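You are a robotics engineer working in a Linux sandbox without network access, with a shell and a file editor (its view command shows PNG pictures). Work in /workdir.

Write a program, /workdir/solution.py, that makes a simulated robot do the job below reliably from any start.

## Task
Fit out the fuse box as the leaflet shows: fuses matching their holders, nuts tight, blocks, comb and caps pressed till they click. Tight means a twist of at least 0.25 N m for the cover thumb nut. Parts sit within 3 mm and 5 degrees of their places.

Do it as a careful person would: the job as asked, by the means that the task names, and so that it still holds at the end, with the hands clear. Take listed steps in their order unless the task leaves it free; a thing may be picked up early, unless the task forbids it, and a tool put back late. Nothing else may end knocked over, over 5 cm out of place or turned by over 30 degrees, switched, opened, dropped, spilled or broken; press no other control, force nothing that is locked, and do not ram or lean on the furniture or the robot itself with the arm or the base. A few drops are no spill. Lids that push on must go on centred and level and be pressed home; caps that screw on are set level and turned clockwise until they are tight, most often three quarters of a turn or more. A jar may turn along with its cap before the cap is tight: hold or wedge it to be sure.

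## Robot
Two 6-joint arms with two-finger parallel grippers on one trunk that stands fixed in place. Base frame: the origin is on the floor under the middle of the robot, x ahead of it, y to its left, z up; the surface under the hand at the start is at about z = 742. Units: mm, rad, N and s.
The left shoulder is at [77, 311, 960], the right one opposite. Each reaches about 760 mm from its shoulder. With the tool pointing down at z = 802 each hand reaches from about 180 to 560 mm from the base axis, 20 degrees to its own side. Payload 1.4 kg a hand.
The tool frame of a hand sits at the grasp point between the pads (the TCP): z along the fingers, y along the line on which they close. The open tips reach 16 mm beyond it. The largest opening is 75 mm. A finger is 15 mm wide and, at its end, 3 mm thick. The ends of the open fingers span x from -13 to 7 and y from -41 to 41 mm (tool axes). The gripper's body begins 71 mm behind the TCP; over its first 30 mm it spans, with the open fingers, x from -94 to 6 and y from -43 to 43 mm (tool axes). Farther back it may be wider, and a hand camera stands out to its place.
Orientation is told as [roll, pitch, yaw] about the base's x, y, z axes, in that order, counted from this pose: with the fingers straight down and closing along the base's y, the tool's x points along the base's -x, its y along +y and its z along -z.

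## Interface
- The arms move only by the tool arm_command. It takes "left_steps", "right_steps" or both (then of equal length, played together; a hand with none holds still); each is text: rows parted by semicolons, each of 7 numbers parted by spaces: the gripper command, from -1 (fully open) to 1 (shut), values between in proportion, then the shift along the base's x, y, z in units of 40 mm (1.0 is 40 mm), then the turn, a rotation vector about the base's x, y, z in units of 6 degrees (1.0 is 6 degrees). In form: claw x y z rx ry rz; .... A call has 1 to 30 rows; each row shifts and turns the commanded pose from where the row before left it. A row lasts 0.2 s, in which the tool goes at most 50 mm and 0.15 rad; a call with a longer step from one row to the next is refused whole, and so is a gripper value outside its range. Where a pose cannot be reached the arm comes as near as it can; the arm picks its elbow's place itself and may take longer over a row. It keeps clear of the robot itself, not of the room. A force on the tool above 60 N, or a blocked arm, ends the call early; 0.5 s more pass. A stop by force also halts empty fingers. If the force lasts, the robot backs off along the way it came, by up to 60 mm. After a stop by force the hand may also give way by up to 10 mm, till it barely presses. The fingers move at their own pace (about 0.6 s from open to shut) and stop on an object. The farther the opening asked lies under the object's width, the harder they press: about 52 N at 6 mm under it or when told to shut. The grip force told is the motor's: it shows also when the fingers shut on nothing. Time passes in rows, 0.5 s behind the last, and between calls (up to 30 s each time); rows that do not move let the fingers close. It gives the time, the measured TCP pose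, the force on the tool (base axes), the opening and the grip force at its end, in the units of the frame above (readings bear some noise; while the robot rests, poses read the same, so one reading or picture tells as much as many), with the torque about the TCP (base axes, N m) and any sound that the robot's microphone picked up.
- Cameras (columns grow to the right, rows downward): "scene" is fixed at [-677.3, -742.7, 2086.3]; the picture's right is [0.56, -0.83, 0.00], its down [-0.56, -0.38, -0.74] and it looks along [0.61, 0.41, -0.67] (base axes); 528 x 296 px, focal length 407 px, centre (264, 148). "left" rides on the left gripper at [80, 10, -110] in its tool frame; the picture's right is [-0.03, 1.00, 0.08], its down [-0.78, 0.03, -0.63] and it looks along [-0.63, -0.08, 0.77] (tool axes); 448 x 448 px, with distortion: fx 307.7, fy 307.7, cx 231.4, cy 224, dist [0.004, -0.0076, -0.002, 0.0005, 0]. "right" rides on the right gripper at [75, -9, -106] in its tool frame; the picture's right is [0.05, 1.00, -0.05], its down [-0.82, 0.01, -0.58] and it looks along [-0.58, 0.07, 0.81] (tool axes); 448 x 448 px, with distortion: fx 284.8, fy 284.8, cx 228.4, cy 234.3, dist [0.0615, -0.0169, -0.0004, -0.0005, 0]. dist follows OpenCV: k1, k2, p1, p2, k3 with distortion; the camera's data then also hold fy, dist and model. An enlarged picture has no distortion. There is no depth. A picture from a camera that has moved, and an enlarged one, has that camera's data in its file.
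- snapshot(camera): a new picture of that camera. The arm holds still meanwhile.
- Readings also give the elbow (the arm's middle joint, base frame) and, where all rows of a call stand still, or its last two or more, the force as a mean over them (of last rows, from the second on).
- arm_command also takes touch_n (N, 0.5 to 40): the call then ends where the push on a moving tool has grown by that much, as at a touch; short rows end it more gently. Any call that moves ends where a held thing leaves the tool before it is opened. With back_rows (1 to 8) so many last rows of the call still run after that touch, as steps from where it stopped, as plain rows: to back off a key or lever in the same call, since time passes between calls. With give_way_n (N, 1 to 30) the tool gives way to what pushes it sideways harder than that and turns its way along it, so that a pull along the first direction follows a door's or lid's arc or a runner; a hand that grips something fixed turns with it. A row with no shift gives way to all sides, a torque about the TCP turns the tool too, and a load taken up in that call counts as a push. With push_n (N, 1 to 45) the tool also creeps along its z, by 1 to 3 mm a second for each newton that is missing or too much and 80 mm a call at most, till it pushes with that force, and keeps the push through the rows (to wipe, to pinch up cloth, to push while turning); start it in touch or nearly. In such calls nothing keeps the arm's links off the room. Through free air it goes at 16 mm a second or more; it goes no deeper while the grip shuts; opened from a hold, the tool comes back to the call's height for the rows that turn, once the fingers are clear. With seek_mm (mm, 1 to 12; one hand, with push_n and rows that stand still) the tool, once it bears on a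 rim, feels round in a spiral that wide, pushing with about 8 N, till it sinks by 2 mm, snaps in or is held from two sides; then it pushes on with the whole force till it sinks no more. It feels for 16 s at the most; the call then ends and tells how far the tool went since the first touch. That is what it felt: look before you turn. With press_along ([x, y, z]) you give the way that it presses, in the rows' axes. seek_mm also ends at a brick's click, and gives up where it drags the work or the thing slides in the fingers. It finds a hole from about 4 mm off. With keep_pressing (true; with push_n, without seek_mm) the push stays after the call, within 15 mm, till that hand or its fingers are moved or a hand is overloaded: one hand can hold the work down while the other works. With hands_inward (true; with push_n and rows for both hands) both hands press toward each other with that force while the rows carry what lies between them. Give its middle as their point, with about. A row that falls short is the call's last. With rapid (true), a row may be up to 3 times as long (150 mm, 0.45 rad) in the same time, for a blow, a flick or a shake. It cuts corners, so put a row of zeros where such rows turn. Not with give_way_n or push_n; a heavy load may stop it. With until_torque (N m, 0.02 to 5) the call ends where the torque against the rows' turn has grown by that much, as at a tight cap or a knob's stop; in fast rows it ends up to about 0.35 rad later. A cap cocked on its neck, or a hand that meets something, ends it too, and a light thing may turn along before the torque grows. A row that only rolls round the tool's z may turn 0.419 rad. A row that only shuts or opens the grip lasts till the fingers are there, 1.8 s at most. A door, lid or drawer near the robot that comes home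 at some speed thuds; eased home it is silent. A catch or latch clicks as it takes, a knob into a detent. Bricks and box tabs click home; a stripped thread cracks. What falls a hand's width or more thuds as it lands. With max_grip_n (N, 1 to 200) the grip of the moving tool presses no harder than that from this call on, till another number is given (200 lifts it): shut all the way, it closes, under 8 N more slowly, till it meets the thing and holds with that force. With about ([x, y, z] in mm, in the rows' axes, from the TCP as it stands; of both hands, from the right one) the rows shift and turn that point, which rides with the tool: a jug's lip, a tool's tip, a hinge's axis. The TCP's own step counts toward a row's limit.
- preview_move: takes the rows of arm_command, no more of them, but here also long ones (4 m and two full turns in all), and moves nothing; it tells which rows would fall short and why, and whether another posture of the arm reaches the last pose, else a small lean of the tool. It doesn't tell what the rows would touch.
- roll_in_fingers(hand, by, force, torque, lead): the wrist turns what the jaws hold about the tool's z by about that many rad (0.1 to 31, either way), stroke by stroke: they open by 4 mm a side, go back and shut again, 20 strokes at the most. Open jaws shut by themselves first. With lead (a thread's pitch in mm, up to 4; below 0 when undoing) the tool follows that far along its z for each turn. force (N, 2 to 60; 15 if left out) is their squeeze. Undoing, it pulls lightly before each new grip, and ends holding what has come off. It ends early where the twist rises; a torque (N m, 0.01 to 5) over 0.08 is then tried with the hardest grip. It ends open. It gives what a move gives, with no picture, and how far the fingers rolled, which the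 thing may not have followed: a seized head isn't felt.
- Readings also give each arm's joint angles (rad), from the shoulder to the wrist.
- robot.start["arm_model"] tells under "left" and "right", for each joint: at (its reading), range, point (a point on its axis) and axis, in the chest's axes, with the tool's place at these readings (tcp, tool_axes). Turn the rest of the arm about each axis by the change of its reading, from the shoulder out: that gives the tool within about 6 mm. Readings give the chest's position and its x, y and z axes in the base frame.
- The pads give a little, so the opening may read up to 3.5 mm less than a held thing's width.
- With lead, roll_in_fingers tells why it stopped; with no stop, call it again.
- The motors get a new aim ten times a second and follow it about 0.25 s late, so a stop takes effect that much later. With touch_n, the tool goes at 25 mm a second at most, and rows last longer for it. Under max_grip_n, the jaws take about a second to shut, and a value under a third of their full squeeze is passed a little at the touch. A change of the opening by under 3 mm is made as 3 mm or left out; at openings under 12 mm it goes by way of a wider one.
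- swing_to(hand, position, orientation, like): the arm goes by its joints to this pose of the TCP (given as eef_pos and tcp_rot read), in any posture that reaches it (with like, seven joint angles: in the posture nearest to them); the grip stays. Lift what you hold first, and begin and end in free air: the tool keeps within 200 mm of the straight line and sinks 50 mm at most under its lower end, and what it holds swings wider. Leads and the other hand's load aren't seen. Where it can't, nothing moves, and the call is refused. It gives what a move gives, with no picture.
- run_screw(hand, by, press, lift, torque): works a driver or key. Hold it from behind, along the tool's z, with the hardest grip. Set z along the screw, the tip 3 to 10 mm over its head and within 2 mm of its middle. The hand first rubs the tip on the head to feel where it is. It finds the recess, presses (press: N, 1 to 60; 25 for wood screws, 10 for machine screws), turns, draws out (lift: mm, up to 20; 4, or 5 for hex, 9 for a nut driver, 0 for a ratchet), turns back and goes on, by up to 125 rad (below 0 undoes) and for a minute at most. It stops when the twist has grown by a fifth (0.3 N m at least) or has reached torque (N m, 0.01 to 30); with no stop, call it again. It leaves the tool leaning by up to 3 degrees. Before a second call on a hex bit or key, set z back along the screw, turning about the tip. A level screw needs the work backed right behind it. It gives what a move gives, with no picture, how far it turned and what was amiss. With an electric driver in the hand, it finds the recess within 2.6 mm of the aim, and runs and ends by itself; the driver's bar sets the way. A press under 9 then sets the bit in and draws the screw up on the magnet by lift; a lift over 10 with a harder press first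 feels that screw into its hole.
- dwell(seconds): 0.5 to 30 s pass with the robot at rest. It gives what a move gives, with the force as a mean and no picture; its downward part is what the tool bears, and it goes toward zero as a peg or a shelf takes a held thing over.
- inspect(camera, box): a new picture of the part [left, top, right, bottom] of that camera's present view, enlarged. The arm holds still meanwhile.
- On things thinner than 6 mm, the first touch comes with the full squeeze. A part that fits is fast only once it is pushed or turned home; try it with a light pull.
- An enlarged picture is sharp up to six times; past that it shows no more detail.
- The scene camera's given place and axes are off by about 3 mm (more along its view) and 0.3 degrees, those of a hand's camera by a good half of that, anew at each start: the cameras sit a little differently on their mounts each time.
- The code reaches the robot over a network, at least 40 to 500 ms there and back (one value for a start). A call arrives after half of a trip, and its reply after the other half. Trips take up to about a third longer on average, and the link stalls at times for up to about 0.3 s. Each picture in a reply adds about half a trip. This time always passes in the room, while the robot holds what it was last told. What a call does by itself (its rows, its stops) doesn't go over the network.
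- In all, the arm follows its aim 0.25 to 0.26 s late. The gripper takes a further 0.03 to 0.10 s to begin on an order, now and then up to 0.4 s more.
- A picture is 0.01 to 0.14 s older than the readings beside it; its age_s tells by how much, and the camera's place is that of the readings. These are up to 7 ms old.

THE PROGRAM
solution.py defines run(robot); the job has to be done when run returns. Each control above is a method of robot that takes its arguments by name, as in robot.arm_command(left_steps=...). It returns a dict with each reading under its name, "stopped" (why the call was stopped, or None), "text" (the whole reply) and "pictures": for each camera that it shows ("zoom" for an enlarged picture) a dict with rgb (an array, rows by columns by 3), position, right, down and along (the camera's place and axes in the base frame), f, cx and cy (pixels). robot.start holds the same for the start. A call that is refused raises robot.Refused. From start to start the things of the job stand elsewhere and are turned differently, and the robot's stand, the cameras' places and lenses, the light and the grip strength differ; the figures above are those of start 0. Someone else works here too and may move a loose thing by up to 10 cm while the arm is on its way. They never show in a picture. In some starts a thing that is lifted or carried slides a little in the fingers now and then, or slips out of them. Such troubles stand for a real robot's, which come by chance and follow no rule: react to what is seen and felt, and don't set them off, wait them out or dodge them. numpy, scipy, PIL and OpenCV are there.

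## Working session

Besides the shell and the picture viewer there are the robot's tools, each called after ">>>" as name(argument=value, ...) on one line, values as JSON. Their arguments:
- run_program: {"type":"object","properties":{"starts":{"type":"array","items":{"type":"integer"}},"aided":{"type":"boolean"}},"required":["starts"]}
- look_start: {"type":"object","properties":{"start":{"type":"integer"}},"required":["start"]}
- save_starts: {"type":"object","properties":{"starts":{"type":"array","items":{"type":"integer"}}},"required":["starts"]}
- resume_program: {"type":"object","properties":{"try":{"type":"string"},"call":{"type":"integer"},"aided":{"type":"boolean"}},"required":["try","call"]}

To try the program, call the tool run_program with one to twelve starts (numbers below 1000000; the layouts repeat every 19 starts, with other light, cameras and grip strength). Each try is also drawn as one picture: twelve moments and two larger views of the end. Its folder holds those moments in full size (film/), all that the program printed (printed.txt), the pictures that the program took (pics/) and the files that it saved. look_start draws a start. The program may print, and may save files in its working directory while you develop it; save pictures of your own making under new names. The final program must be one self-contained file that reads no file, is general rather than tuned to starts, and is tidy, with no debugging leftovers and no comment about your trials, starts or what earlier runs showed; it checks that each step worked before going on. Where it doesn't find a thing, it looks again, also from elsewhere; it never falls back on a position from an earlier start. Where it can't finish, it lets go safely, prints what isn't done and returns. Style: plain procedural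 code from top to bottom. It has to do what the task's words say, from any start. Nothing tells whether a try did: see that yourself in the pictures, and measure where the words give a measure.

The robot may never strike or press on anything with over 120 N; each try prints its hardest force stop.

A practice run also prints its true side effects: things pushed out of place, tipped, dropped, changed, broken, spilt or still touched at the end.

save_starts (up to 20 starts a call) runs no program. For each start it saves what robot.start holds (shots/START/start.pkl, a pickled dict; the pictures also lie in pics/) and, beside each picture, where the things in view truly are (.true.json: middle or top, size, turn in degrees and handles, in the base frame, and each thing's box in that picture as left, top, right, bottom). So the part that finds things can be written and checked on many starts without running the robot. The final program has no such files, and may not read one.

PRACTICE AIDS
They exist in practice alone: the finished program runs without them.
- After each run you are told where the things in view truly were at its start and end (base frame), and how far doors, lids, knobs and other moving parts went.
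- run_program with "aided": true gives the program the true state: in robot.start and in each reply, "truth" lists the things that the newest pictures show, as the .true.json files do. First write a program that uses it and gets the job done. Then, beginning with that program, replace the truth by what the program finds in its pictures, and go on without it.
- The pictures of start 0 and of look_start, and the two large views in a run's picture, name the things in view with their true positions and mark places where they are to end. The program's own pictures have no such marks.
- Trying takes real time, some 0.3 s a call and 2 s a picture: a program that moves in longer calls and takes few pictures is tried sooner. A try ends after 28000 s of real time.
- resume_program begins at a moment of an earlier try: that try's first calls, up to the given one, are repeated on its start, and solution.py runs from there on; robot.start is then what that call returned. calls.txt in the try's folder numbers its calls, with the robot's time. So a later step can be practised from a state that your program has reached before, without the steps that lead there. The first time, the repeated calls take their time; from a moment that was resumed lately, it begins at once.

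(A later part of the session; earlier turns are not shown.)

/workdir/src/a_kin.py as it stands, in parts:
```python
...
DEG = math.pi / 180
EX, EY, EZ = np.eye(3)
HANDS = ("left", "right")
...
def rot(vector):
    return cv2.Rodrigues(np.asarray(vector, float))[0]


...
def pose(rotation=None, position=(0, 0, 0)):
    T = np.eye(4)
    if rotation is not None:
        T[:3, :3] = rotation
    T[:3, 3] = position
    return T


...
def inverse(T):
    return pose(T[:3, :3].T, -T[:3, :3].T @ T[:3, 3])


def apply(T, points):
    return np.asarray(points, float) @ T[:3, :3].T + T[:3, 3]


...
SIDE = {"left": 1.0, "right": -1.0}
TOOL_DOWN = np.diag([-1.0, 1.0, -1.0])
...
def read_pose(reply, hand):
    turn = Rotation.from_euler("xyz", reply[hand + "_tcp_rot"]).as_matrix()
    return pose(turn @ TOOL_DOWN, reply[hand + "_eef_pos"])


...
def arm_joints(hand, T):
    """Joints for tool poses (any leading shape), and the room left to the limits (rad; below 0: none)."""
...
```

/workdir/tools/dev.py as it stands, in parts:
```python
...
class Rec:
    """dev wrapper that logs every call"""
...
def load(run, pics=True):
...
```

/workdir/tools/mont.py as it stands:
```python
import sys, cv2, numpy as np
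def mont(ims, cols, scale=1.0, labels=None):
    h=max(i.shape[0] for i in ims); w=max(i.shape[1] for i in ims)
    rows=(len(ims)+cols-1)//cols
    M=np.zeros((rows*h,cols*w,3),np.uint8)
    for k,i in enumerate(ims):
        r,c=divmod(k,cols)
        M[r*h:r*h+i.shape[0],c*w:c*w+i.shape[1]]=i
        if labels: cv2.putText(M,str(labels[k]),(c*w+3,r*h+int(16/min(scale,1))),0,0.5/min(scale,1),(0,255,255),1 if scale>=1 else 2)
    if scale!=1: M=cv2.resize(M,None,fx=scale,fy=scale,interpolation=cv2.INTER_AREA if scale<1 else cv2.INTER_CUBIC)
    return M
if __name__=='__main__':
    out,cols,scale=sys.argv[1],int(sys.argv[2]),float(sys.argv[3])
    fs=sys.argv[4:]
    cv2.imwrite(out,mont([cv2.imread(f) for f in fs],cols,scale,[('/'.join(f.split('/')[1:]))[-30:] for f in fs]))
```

View /workdir/v/a.png

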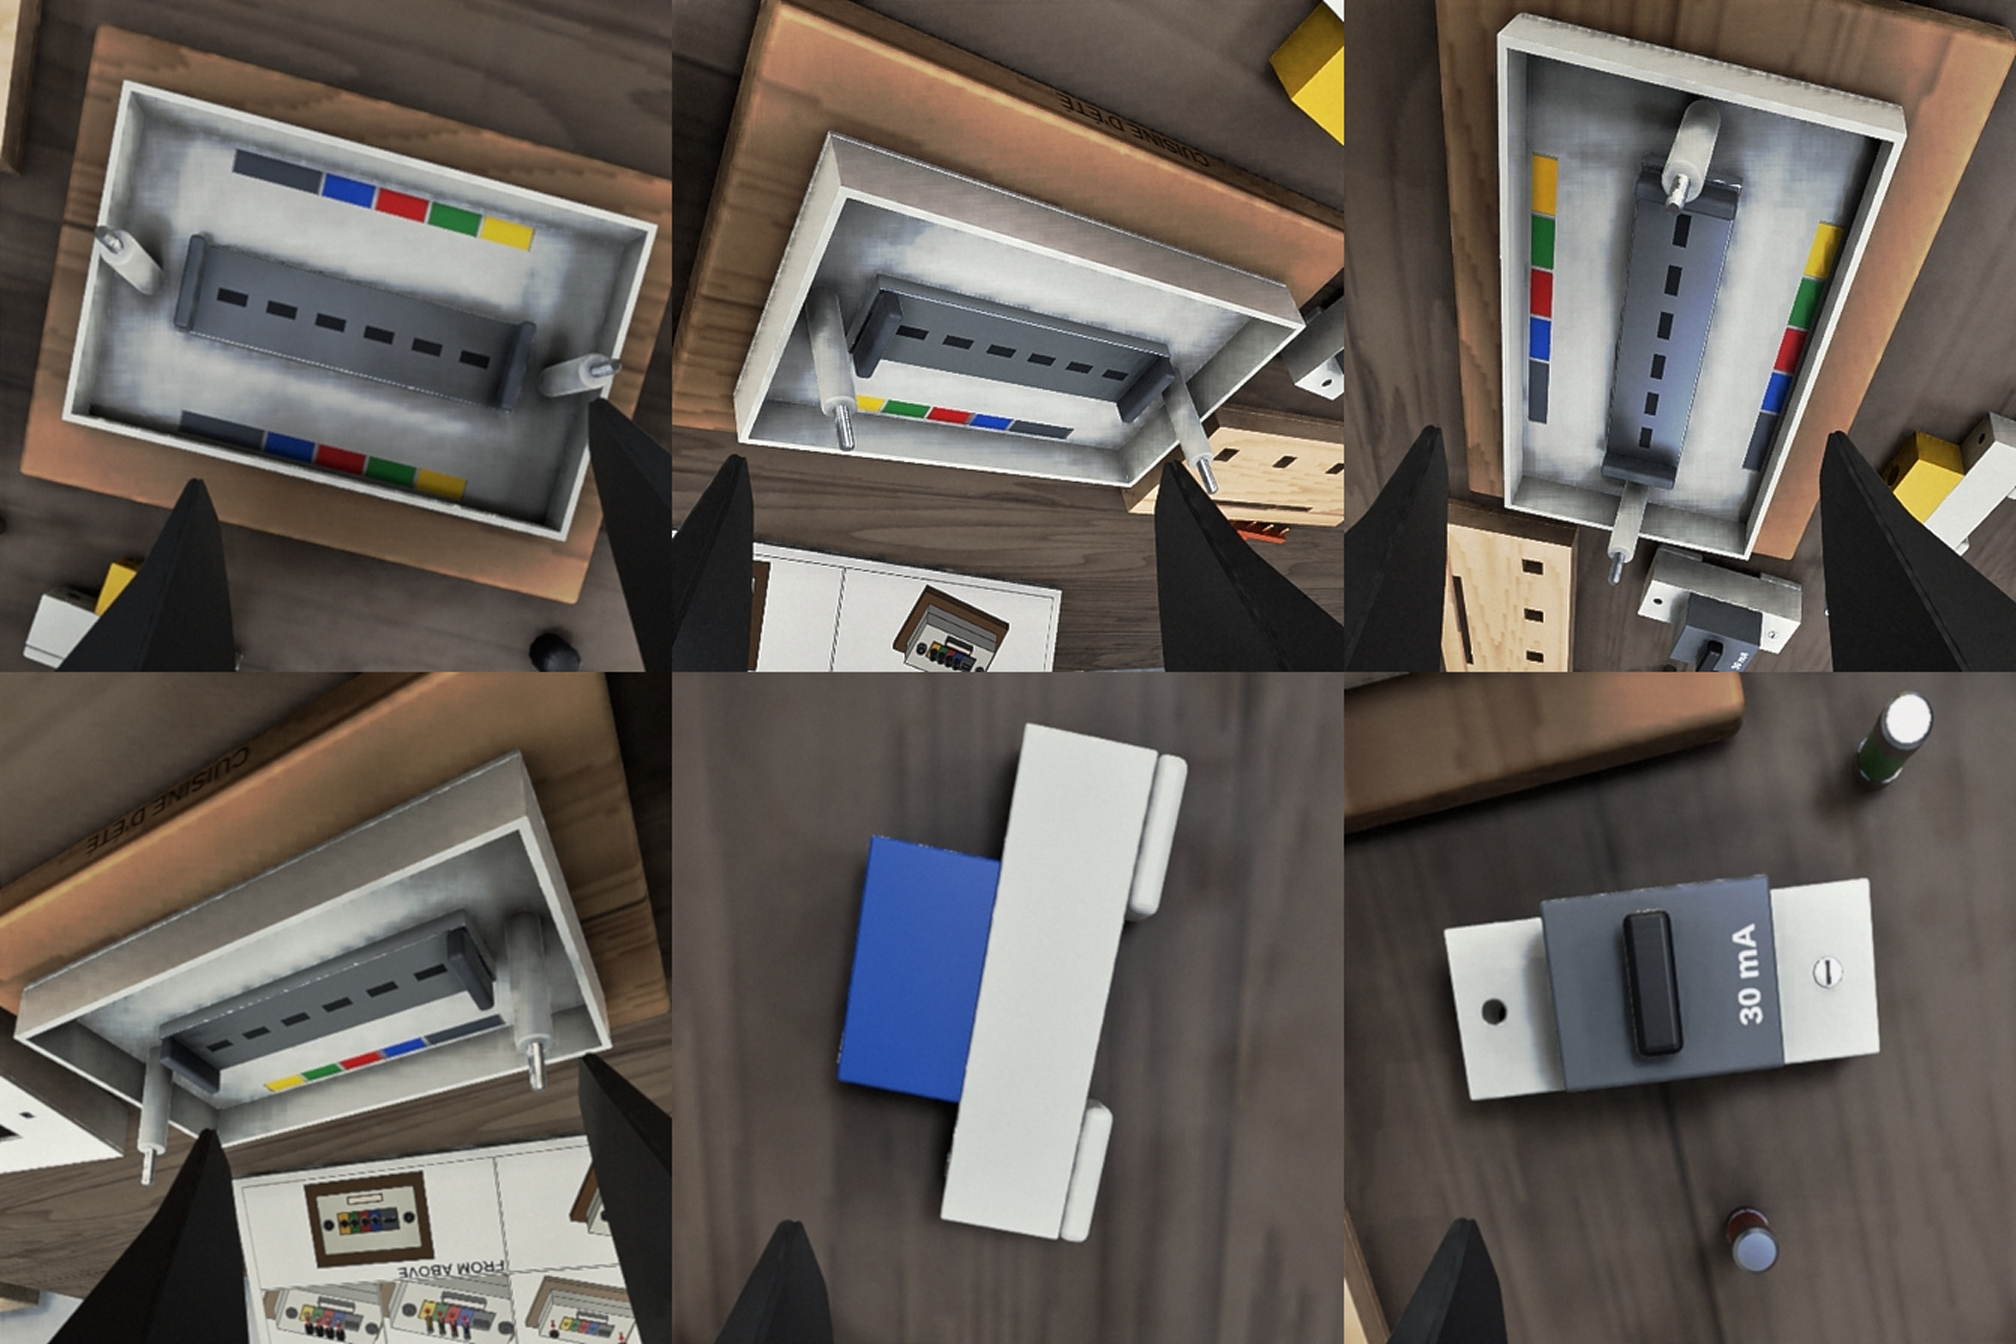

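View /workdir/runs/006_start19/film.png

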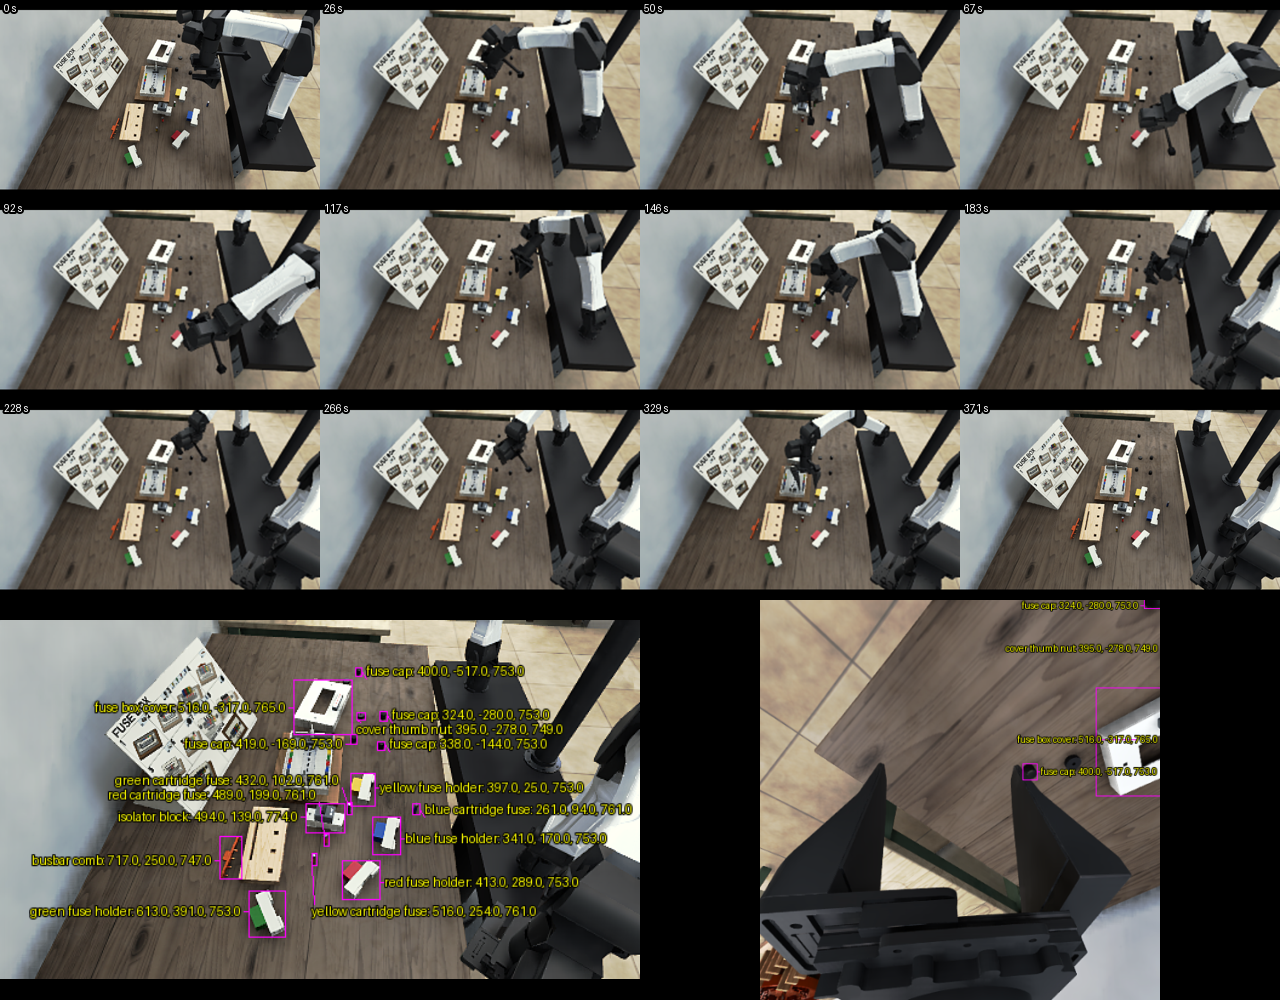

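```bash
cd /workdir && cat > solution.py <<'E'
import sys; sys.path[:0]=['/workdir/src','/workdir/tools']
from a_kin import *
from dev import Rec
np.set_printoptions(precision=3,suppress=True,linewidth=150)
def campose(p): return pose(np.stack([p['right'],p['down'],p['along']],1),p['position'])
def run(robot):
    robot=Rec(robot)
    r=robot.start
    def swing(h,T):
        e=Rotation.from_matrix(T[:3,:3]@TOOL_DOWN).as_euler('xyz')
        return robot.swing_to(hand=h,position=T[:3,3].tolist(),orientation=e.tolist())
    home={h:pose(rot(EZ*0.9*SIDE[h])@TOOL_DOWN,(200,520*SIDE[h],1000)) for h in HANDS}
    for h in HANDS: swing(h,home[h])
    p=r['pictures']['scene']
    h='right'
    c=np.array([420,-330,900.]); d=c-p['position']; a=math.atan2(d[1],d[0])
    for g in (-1,1):
      for yaw in (a,a-math.pi/2):
        swing(h,pose(rot(EZ*yaw)@TOOL_DOWN,c))
        robot.arm_command(right_steps=';'.join([f'{g} 0 0 0 0 0 0']*4))
        for cc,rad in ((c+[0,0,130],180),(c+[0,0,50],90),(c+[0,0,10],35)):
            v=apply(inverse(campose(p)),cc); u=v[:2]/v[2]*p['f']+[p['cx'],p['cy']]; w=rad/v[2]*p['f']
            robot.inspect(camera='scene',box=[max(0,int(u[0]-w)),max(0,int(u[1]-w)),min(528,int(u[0]+w)),min(296,int(u[1]+w))])
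    swing(h,pose(rot(EY*-0.4)@TOOL_DOWN,(520,-300,840)))
    for g in (1,0.5,0,-0.5,-1):
        robot.arm_command(right_steps=';'.join([f'{g} 0 0 0 0 0 0']*4))
        robot.snapshot(camera=h)
        try: robot.inspect(camera=h,box=[0,0,448,448])
        except robot.Refused as e: print(e)
        robot.inspect(camera=h,box=[124.5,124.5,324.5,324.5])
    swing(h,pose(rot(EZ*0.5)@rot(EY*-0.2)@TOOL_DOWN,(500,-40,870)))
    def st(x,y,z,n=2):
        robot.arm_command(right_steps=f'-1 {x/40} {y/40} {z/40} 0 0 0'+';-1 0 0 0 0 0 0'*n)
        robot.inspect(camera=h,box=[60,0,390,330])
    for k in range(3): st(0,0,0)
    for d in np.eye(3):
        for k in range(8): st(*d)
        for k in range(8): st(*-d)
    for k in range(3):
        robot.dwell(seconds=2); robot.inspect(camera=h,box=[60,0,390,330])
E
python3 - <<'E'
import pickle
for i in (10,27,36,37):
    d=pickle.load(open(f'/workdir/shots/{i}/start.pkl','rb'))['pictures']['scene']; print(i,d['position'],d['along'],d['f'])
E
```

```text
10 [   57.1 -1023.7  1183.5] [ 0.2624  0.8948 -0.3612] 390.2
27 [ 141.2 -871.2 1083. ] [ 0.3918  0.8779 -0.2755] 380.1
36 [ 238.7 -930.  1166.6] [ 0.3128  0.8777 -0.3629] 385.1
37 [ 230.3 -986.  1228.7] [ 0.3084  0.8402 -0.446 ] 353.6
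```

>>> run_program(starts=[10])

```text
start 10: the program ran to its end; ended at 113 s after 152 calls; force stops 0; side effects: none; picture: runs/007_start10/film.png
truly, at the start (base frame, mm): blue cartridge fuse middle [443.0, 184.0, 758.0], turned -99.0 degrees; red cartridge fuse middle [440.0, 147.0, 758.0], turned -121.0 degrees; green cartridge fuse middle [598.0, 105.0, 758.0], turned -86.0 degrees; yellow cartridge fuse middle [384.0, -169.0, 758.0], turned 21.0 degrees; fuse box cover middle [528.0, -295.0, 762.0], turned -76.0 degrees; blue fuse holder middle [300.0, 2.0, 750.0], turned 27.0 degrees; fuse cap middle [613.0, -184.0, 750.0], turned 59.0 degrees; red fuse holder middle [338.0, 147.0, 766.0], turned -97.0 degrees; fuse cap middle [327.0, -79.0, 750.0], turned -89.0 degrees; green fuse holder middle [299.0, 245.0, 750.0], turned 55.0 degrees; fuse cap middle [289.0, -195.0, 750.0], turned -4.0 degrees; yellow fuse holder middle [601.0, 458.0, 750.0], turned 161.0 degrees; fuse cap middle [224.0, -346.0, 750.0], turned -160.0 degrees; isolator block middle [343.0, 397.0, 757.0], turned -66.0 degrees; busbar comb middle [684.0, 288.0, 745.0], turned -75.0 degrees; cover thumb nut middle [316.0, -226.0, 747.0], turned 65.0 degrees
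truly, at the end (base frame, mm): blue cartridge fuse middle [443.0, 184.0, 758.0], turned -99.0 degrees; red cartridge fuse middle [440.0, 147.0, 758.0], turned -121.0 degrees; green cartridge fuse middle [598.0, 105.0, 758.0], turned -86.0 degrees; yellow cartridge fuse middle [384.0, -169.0, 758.0], turned 21.0 degrees; fuse box cover middle [528.0, -295.0, 762.0], turned -76.0 degrees; blue fuse holder middle [300.0, 2.0, 750.0], turned 27.0 degrees; fuse cap middle [613.0, -184.0, 750.0], turned 59.0 degrees; red fuse holder middle [338.0, 147.0, 766.0], turned -97.0 degrees; fuse cap middle [327.0, -79.0, 750.0], turned -89.0 degrees; green fuse holder middle [299.0, 245.0, 750.0], turned 55.0 degrees; fuse cap middle [289.0, -195.0, 750.0], turned -4.0 degrees; yellow fuse holder middle [601.0, 458.0, 750.0], turned 161.0 degrees; fuse cap middle [224.0, -346.0, 750.0], turned -160.0 degrees; isolator block middle [343.0, 397.0, 757.0], turned -66.0 degrees; busbar comb middle [684.0, 288.0, 745.0], turned -75.0 degrees; cover thumb nut middle [316.0, -226.0, 747.0], turned 65.0 degrees
```

```bash
cd /workdir && python3 - <<'E'
import sys; sys.path[:0]=['src','tools']
from a_kin import *
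from dev import load
from mont import mont
np.set_printoptions(precision=1,suppress=True,linewidth=150)
def campose(p): return pose(np.stack([p['right'],p['down'],p['along']],1),p['position'])
L=load(7)
X=inverse(read_pose(L[0][3],'right'))@campose(L[0][3]['pictures']['right']); print(X[:3,3])
ims=[];last=None;k=0;cmd=np.zeros(3);p0=None
for n,name,kw,r in L:
    if 'right_eef_pos' in r: last=r; lkw=kw
    if name=='inspect' and kw['camera']=='scene':
        p=r['pictures']['zoom']; im=(255*(p['rgb'][:,:,::-1]/255.)**0.55).astype(np.uint8); im=cv2.resize(im,None,fx=2,fy=2,interpolation=cv2.INTER_CUBIC)
        M=inverse(campose(p))@read_pose(last,'right')
        step=(20,10,5)[k%3]; ax=1 if (k//3)%2==0 else 0
        for a in range(-7*step,7*step+1,step):
            for z in range(-15*step,5*step,step):
                P=np.array([0,0,z],float); P[ax]=a; v=apply(M,P); u=(v[:2]/v[2]*p['f']+[p['cx'],p['cy']])*2
                cv2.circle(im,(int(u[0]),int(u[1])),2 if a%(5*step)==0 and z%(5*step)==0 else 1,(0,0,255) if a==0 or z==0 else (0,255,0),-1)
        ims.append(im[:,230:830]); k+=1
    if name=='inspect' and kw['box']==[60,0,390,330]:
        T=read_pose(last,'right'); T2=campose(r['pictures']['zoom'])@inverse(X)
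        if p0 is None: p0=T.copy(); img0=r['pictures']['zoom']['rgb']
        cmd+=40*np.array([float(x) for x in lkw.get('right_steps','0 0 0 0').split(';')[0].split()[1:4]])
        g=lambda i:i[:300].mean(2).astype(np.float32)
        print(cmd,T[:3,3]-[500,-40,870],T2[:3,3]-T[:3,3],(arm_joints('right',T)[0]-arm_joints('right',p0)[0])*1000,np.array(cv2.phaseCorrelate(g(img0),g(r['pictures']['zoom']['rgb']))[0]))
cv2.imwrite('v/a.png',mont([ims[i] for i in (0,1,7,3,4,11)],3,1))
E
```

```text
[  84.   -13.8 -108. ]
[0. 0. 0.] [-1.4  2.   0.8] [ 0.3 -0.1  0. ] [0. 0. 0. 0. 0. 0.] [0. 0.]
[0. 0. 0.] [-1.4  2.   0.8] [ 0.3 -0.1  0. ] [0. 0. 0. 0. 0. 0.] [ 0. -0.]
[0. 0. 0.] [-1.4  2.   0.8] [ 0.3 -0.1  0. ] [0. 0. 0. 0. 0. 0.] [ 0. -0.]
[1. 0. 0.] [0.6 3.7 2.4] [ 0.1  0.  -0.2] [  0.9  23.7 -52.6  24.9   0.1   1.1] [-0.1 -1. ]
[2. 0. 0.] [0.5 4.  1.8] [ 0.1 -0.  -0.1] [  1.5  30.1 -62.7  30.7   0.    0.5] [ 0.2 -0.5]
[3. 0. 0.] [2.1 2.5 1.9] [-0.2 -0.4 -0.4] [ -2.   47.4 -97.3  50.   -2.   -0. ] [8.6 0.3]
[4. 0. 0.] [3.1 2.8 2.9] [ 0.2 -0.1 -0.3] [  -2.4   60.2 -126.6   64.4   -1.8    1.4] [11.2  0.3]
[5. 0. 0.] [4.2 3.  1.9] [-0.2 -0.2 -0.3] [  -3.2   77.  -155.9   77.    -1.6    2.1] [12.9  0.5]
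[6. 0. 0.] [5.3 2.8 2.2] [ 0.2  0.  -0.3] [  -4.6  100.4 -203.9  101.6   -1.3    3.5] [17.4  0.5]
[7. 0. 0.] [6.4 1.5 2.1] [ 0.1  0.  -0.2] [  -7.5  109.2 -221.3  110.1   -2.5    2.5] [-0.3  0.6]
[8. 0. 0.] [7.8 0.  1.6] [-0.  -0.2 -0.5] [ -11.7  161.3 -325.   163.7   -1.4    2.7] [ 0.2 -0.5]
[7. 0. 0.] [7.6 0.  2. ] [-0.  -0.2 -0.6] [ -12.2  155.3 -314.4  159.1    0.4    2.1] [ 0.9 -0.3]
[6. 0. 0.] [ 5.3  0.7 -0.5] [ 0.2  0.2 -0.1] [  -8.2  138.6 -270.1  140.6   -1.1    3.1] [0.3 0.1]
[5. 0. 0.] [ 3.8  0.2 -3. ] [-0.1 -0.3 -0.2] [  -7.   126.1 -234.6  125.7   -2.8    3.8] [ 0.1 -0. ]
[4. 0. 0.] [ 3.7 -0.4 -3.3] [-0.  -0.3 -0.2] [  -8.5   90.8 -162.5   85.8   -0.9    3.4] [ 0.4 -0.2]
[3. 0. 0.] [ 1.9 -1.3 -3. ] [ 0.3  0.1 -0.4] [ -8.3  58.  -98.7  55.7  -1.3   1.2] [ 0.3 -0.4]
[2. 0. 0.] [ 1.9 -1.3 -3. ] [ 0.3  0.1 -0.4] [ -8.3  58.  -98.7  55.7  -1.3   1.2] [ 0.2 -0.3]
[1. 0. 0.] [ 0.8 -1.3 -3.7] [ 0.1 -0.  -0.2] [ -7.6  41.3 -63.   36.7  -0.4   0.5] [ 0.2 -0.1]
[0. 0. 0.] [-0.2 -2.5 -3. ] [ 0.3 -0.1 -0.1] [ -8.6  22.8 -29.5  21.7  -0.6  -0.5] [ 0.2 -0.4]
[0. 1. 0.] [0.  0.4 0.4] [ 0.  -0.2 -0.1] [ -4.1  25.8 -48.8  30.    0.4   1.1] [0.2 0.2]
[0. 2. 0.] [-0.1  0.6  0.3] [ 0.  -0.2  0. ] [ -3.7  25.8 -48.4  29.6   0.3   0.7] [0.1 0.1]
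[0. 3. 0.] [0.9 2.1 2.8] [ 0.2 -0.1 -0.6] [ -1.8  30.8 -68.1  37.4  -1.2  -1.2] [10.6 -0.2]
[0. 4. 0.] [1.  4.  2.7] [ 0.1  0.  -0.2] [  1.2  39.1 -84.   43.   -1.9  -4.1] [10.1 -0.2]
[0. 5. 0.] [1.2 5.4 2. ] [ 0.1 -0.4 -0.4] [   3.3   51.4 -105.4   52.1   -2.4   -6.2] [8.2 0.2]
[0. 6. 0.] [1.2 5.4 2. ] [ 0.1 -0.4 -0.4] [   3.3   51.4 -105.4   52.1   -2.4   -6.2] [8.2 0.2]
[0. 7. 0.] [1.2 6.7 2.2] [ 0.3  0.  -0.3] [   5.5   64.2 -131.8   65.6   -2.8   -8.3] [7.8 0.3]
[0. 8. 0.] [1.1 7.1 2.4] [ 0.3  0.  -0.3] [   6.2   67.5 -139.    69.6   -2.9   -9. ] [7.7 0.3]
[0. 7. 0.] [ 0.4  6.  -1.9] [-0.1 -0.3 -0.6] [   4.9   74.8 -136.3   69.6   -2.7   -9.8] [ 3.6 11.8]
[0. 6. 0.] [-0.2  5.2 -3. ] [ 0.1 -0.  -0.1] [   4.2   71.5 -125.4   65.9   -2.4   -9.1] [ 3.8 14.5]
[0. 5. 0.] [-0.8  4.2 -3.5] [-0.1 -0.2 -0.3] [   3.    64.4 -109.3   60.    -2.4   -9.9] [ 8.9 11.1]
[0. 4. 0.] [-1.1  2.9 -4.3] [ 0.3 -0.1 -0.4] [  1.2  50.9 -79.4  44.6  -2.2  -9.1] [ 9.  11.2]
[0. 3. 0.] [-1.2  2.4 -3.7] [-0.1 -0.3 -0.5] [ -0.2  47.  -74.1  43.1   0.   -7.8] [ 5.9 12.9]
[0. 2. 0.] [-1.4  1.4 -3.2] [-0.1 -0.2 -0.3] [ -1.7  34.8 -52.1  32.3  -0.1  -8.3] [ 8.2 10.6]
[0. 1. 0.] [-1.   0.9 -3.7] [ 0.  -0.2  0. ] [ -2.9  31.6 -43.8  26.2   0.3  -6.1] [ 7.3 11.2]
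[0. 0. 0.] [-1.6 -0.5 -3.8] [ 0.2 -0.  -0.3] [ -4.6  15.7 -12.3  10.6   0.6  -4.4] [ 8.1 10.6]
[0. 0. 1.] [-0.9  0.  -1.9] [-0.2 -0.1 -0.2] [ -3.8  17.8 -24.1  16.3  -1.7  -5.2] [-0.  -0.2]
[0. 0. 2.] [-0.7  0.4  0.9] [ 0.1 -0.2 -0.5] [ -3.2  18.8 -37.3  25.5  -1.5  -3.8] [-0.   0.3]
[0. 0. 3.] [-0.7  0.4  0.9] [ 0.1 -0.2 -0.5] [ -3.2  18.8 -37.3  25.5  -1.5  -3.8] [-0.   0.3]
[0. 0. 4.] [0.3 1.3 5.8] [ 0.3 -0.   0. ] [ -2.9  18.2 -55.5  35.3  -0.9  -4. ] [ 0.2 -0. ]
[0. 0. 5.] [0.4 1.2 5.8] [ 0.2 -0.1 -0. ] [ -3.2  18.7 -56.5  35.8  -0.8  -3.7] [ 0.3 -0. ]
[0. 0. 6.] [0.  1.6 8.2] [ 0.2  0.  -0.4] [ -2.1  23.3 -75.2  49.9  -0.7  -2.8] [ 0.  -0.8]
[0. 0. 7.] [0.2 1.4 9.6] [ 0.1 -0.2 -0.3] [ -2.6  28.8 -91.6  60.9  -0.5  -2.3] [ 0.1 -1.3]
[0. 0. 8.] [ 0.1  1.4 10. ] [ 0.1 -0.3 -0.5] [  -2.2   37.1 -109.7   72.6   -1.6   -2.7] [ 0.4 -1.4]
[0. 0. 7.] [-1.5  0.4  5. ] [ 0.2 -0.  -0.4] [ -2.4  29.7 -75.1  55.4  -1.2  -2.6] [-0.2  0.8]
[0. 0. 6.] [-1.7  0.6  4.1] [ 0.3 -0.3 -0.5] [ -1.9  26.2 -64.5  48.4  -1.3  -3.1] [-0.7  0.9]
[0. 0. 5.] [-2.   0.1  1.8] [ 0.   0.1 -0.1] [ -2.8  26.8 -56.6  43.8   0.   -2.2] [-0.8  0.2]
[0. 0. 4.] [-1.5  0.1  1.7] [ 0.1  0.  -0.1] [ -3.3  25.8 -54.1  40.3   0.   -1.8] [-0.7  0.4]
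[0. 0. 3.] [-1.5  0.1  0.1] [ 0.1  0.  -0.3] [ -3.3  28.7 -53.5  38.8  -0.3  -3.7] [-0.5 -0.1]
[0. 0. 2.] [-2.  -0.4 -1.2] [ 0.2 -0.1 -0.4] [ -3.7  16.9 -25.1  22.2  -0.2  -3.4] [-11.6  -0.3]
[0. 0. 1.] [-1.7 -0.2 -0.7] [ 0.2 -0.  -0.3] [ -3.6  22.5 -38.2  29.6  -0.2  -3.4] [-0.2 -0.2]
[0. 0. 0.] [-1.1  0.2 -3.1] [-0.1 -0.3 -0.8] [ -3.9  20.6 -24.8  16.1   0.8  -3.2] [8.2 9.7]
[0. 0. 0.] [-1.1  0.2 -3.3] [-0.1 -0.3 -0.6] [ -3.5  20.4 -23.5  15.1  -0.3  -3.5] [8.2 9.7]
[0. 0. 0.] [-1.1  0.2 -3.3] [-0.1 -0.3 -0.6] [ -3.5  20.4 -23.5  15.1  -0.3  -3.5] [ 8.2 10.1]
[0. 0. 0.] [-1.1  0.2 -3.3] [-0.1 -0.3 -0.6] [ -3.5  20.4 -23.5  15.1  -0.3  -3.5] [8.2 9.7]
```

View /workdir/v/a.png

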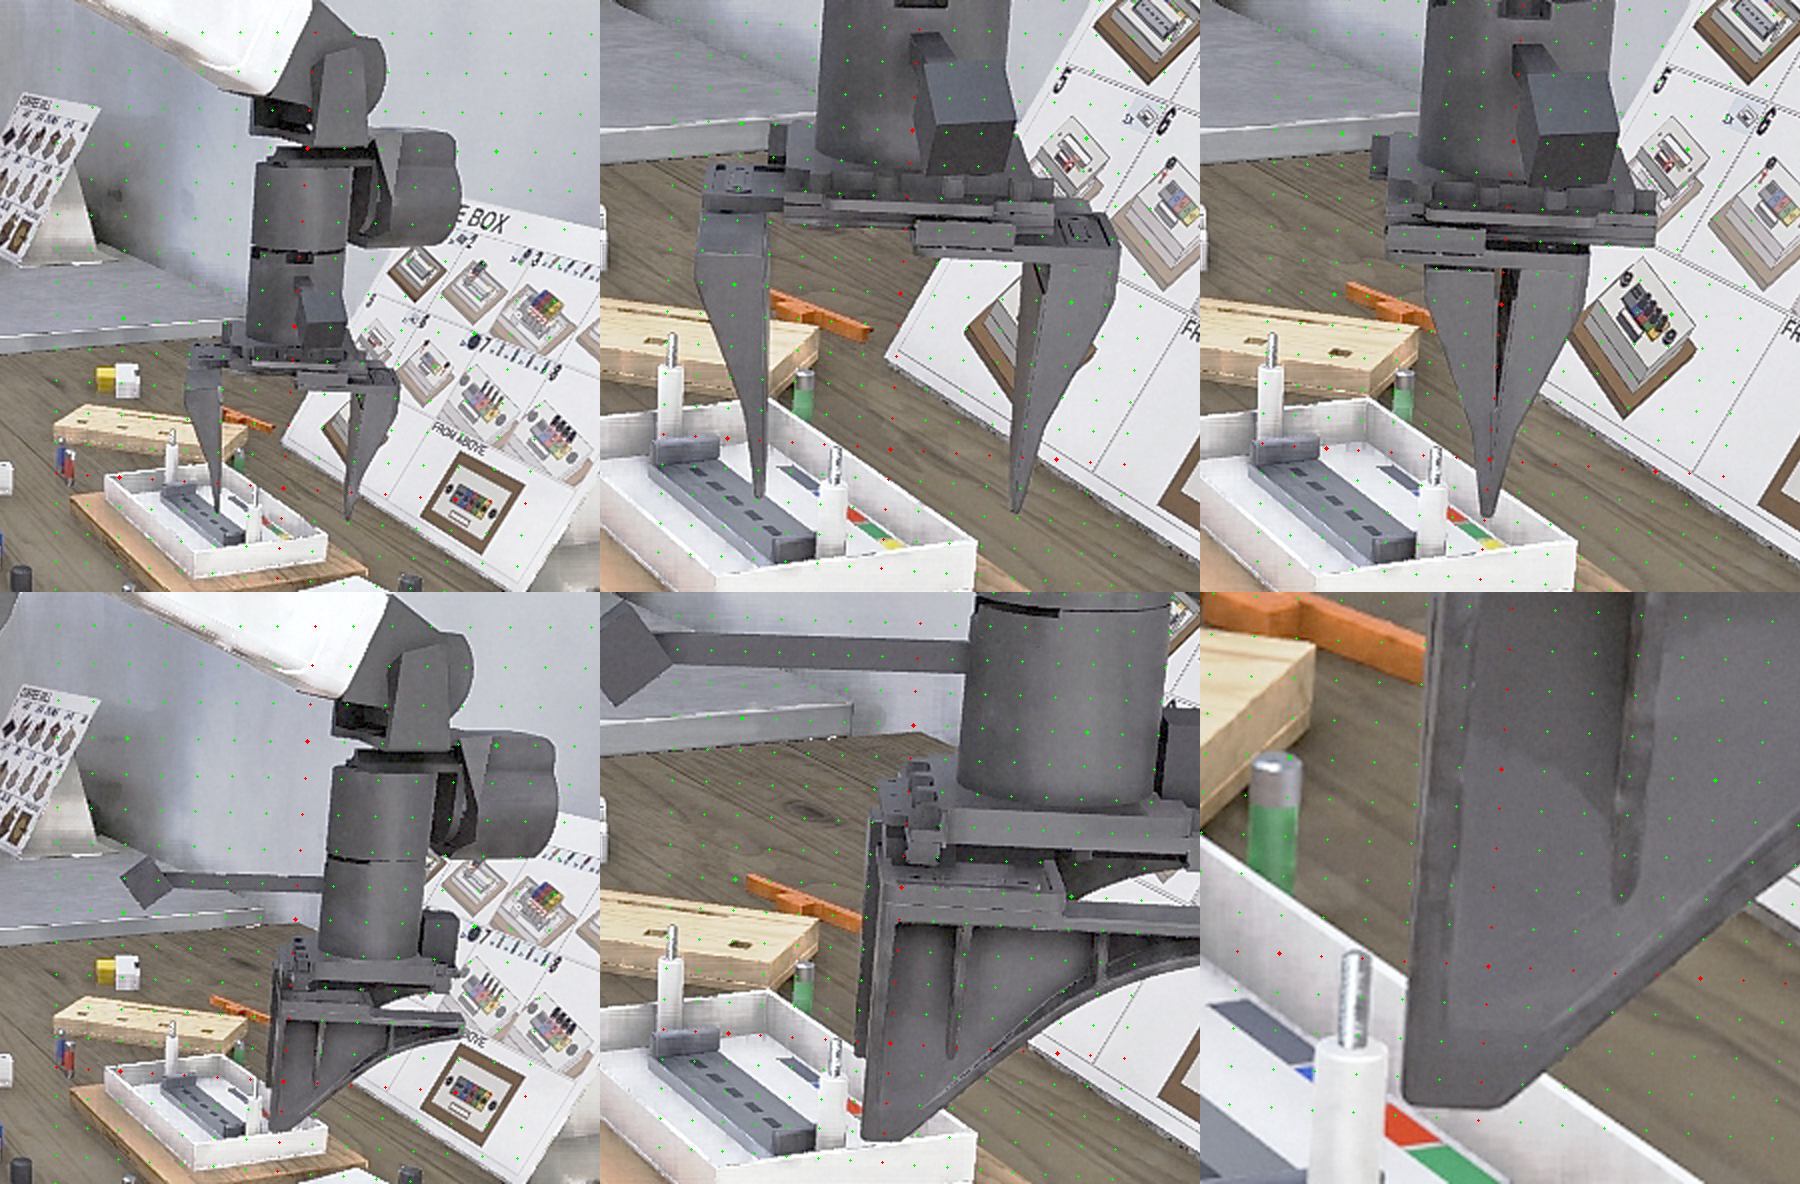

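```bash
cd /workdir && python3 - <<'E'
import sys; sys.path[:0]=['src','tools']
from a_kin import *
from dev import load
from mont import mont
np.set_printoptions(precision=1,suppress=True,linewidth=150)
def campose(p): return pose(np.stack([p['right'],p['down'],p['along']],1),p['position'])
L=load(6)
Z={n:r['pictures']['zoom'] for n,name,kw,r in L if name=='inspect'}
O={7:((0,0),dict(fl=(125,81),fr=(657,222),nr=(565,541),nl=(63,415),bfl=(100,27),bnr=(575,600),bnl=(22,470),sfl0=(237,149),sfl1=(232,171),sfr0=(534,226),sfr1=(530,251),snl1=(184,410),snr1=(467,478),ol=(233,297),orr=(475,359),tl=(102,232),tr=(618,367),pl=(110,241),pr=(603,370))),
178:((672,0),dict(nr=(839,190),nl=(1305,325),fl=(1130,487),fr=(738,442),unr=(832,131),unl=(1285,284),tr=(847,443),tl=(1213,487),pr=(840,403),pl=(1200,460),orr=(912,332),ol=(1112,375),sfl1=(1073,430),sfl0=(1066,440),bnr=(765,8))),
190:((1344,0),dict(fr=(1497,40),nr=(1907,135),nl=(1750,558),fl=(1505,508),tr=(1675,207),tl=(1615,578),pr=(1682,182),pl=(1619,555),orr=(1681,230),ol=(1645,437),sfr0=(1532,155),sfr1=(1557,157),sfl0=(1529,420),sfl1=(1547,423),bnl=(1790,558),unr=(1903,105),snr1=(1820,222),snl1=(1742,467))),
25:((0,672),dict(nr=(14,1037),nl=(527,818),fl=(611,1047),fr=(222,1147),unl=(517,751),unr=(23,990),tr=(148,1181),tl=(538,1083),pr=(152,1148),pl=(535,1040),orr=(218,1045),ol=(431,972)))}
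fix=dict(fl=(-102,62,50),fr=(102,62,50),nl=(-102,-62,50),nr=(102,-62,50))
names=sorted({k for v in O.values() for k in v[1]}-set(fix))
B=pose(rot(EZ*-93*DEG),(546,-45,742)); s=1.031
def res(x):
    out=[]
    for i,(n,(o,ob)) in enumerate(O.items()):
        p=Z[n]; C=campose(p)@pose(rot(x[6*i:6*i+3]),x[6*i+3:6*i+6])
        for k,u in ob.items():
            P=np.array(fix[k] if k in fix else x[24+3*names.index(k):][:3])
            v=apply(inverse(C)@B,P*s); out+=list(v[:2]/v[2]*p['f']+[p['cx'],p['cy']]-(np.array(u)-o)/1.5)
    return np.r_[out,x*1e-4]
r=least_squares(res,np.zeros(24+3*len(names))); print(np.std(r.fun))
for i,k in enumerate(names): print(k,r.x[24+3*i:][:3])
print(r.x[:24].reshape(4,6)*[57,57,57,1,1,1])
L=load(7)
Z=[r['pictures']['zoom'] for n,name,kw,r in L if name=='inspect' and kw['camera']=='right'][:10]
print([(z['f'],z['cx'],z['cy']) for z in Z[:2]],{k:v for k,v in L[0][3]['pictures']['right'].items() if k in('f','cx','cy','dist')})
ims=[(255*(Z[i]['rgb'][:,:,::-1]/255.)**0.6).astype(np.uint8) for i in (0,2,8)]
z=load(6)
ims.append(cv2.resize([r for n,_,_,r in z if n==152][0]['pictures']['zoom']['rgb'][0:260,188:448,::-1],(448,448),interpolation=cv2.INTER_CUBIC))
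cv2.imwrite('v/a.png',mont(ims,4,1))
E
```

```text
0.6842490067260457
bfl [-105.5   67.2   71.4]
bnl [-122.   -88.1   25.9]
bnr [126.  -86.4  19.2]
ol [-49.8   0.4  35.4]
orr [50.6 -0.2 35.7]
pl [-86.4   0.5  77.1]
pr [86.3 -0.5 77.8]
sfl0 [-61.6  56.3  28.8]
sfl1 [-61.5  48.1  28.3]
sfr0 [61.1 57.  28.1]
sfr1 [62.2 47.9 27.5]
snl1 [-60.4 -47.6  30. ]
snr1 [ 61.4 -47.6  28.4]
tl [-85.2  -0.5  92.6]
tr [86.1 -0.9 93.9]
unl [-102.   -62.5   26.9]
unr [102.4 -62.8  26.9]
[[ 1.4 -2.3 -0.3  6.1  7.2  0.8]
 [ 2.2 -0.2 -1.8  1.6 11.4 -4.2]
 [ 1.6  2.1 -0.4 -4.1  8.  -2.5]
 [ 1.2  0.7  1.1  2.9  3.1 -2.5]]
[(301.9, 219.2, 224.1), (677.7, 210.9, 224.5)] {'f': 302.5, 'cx': 218.6, 'cy': 224.9, 'dist': array([ 0., -0., -0.,  0.,  0.])}
```

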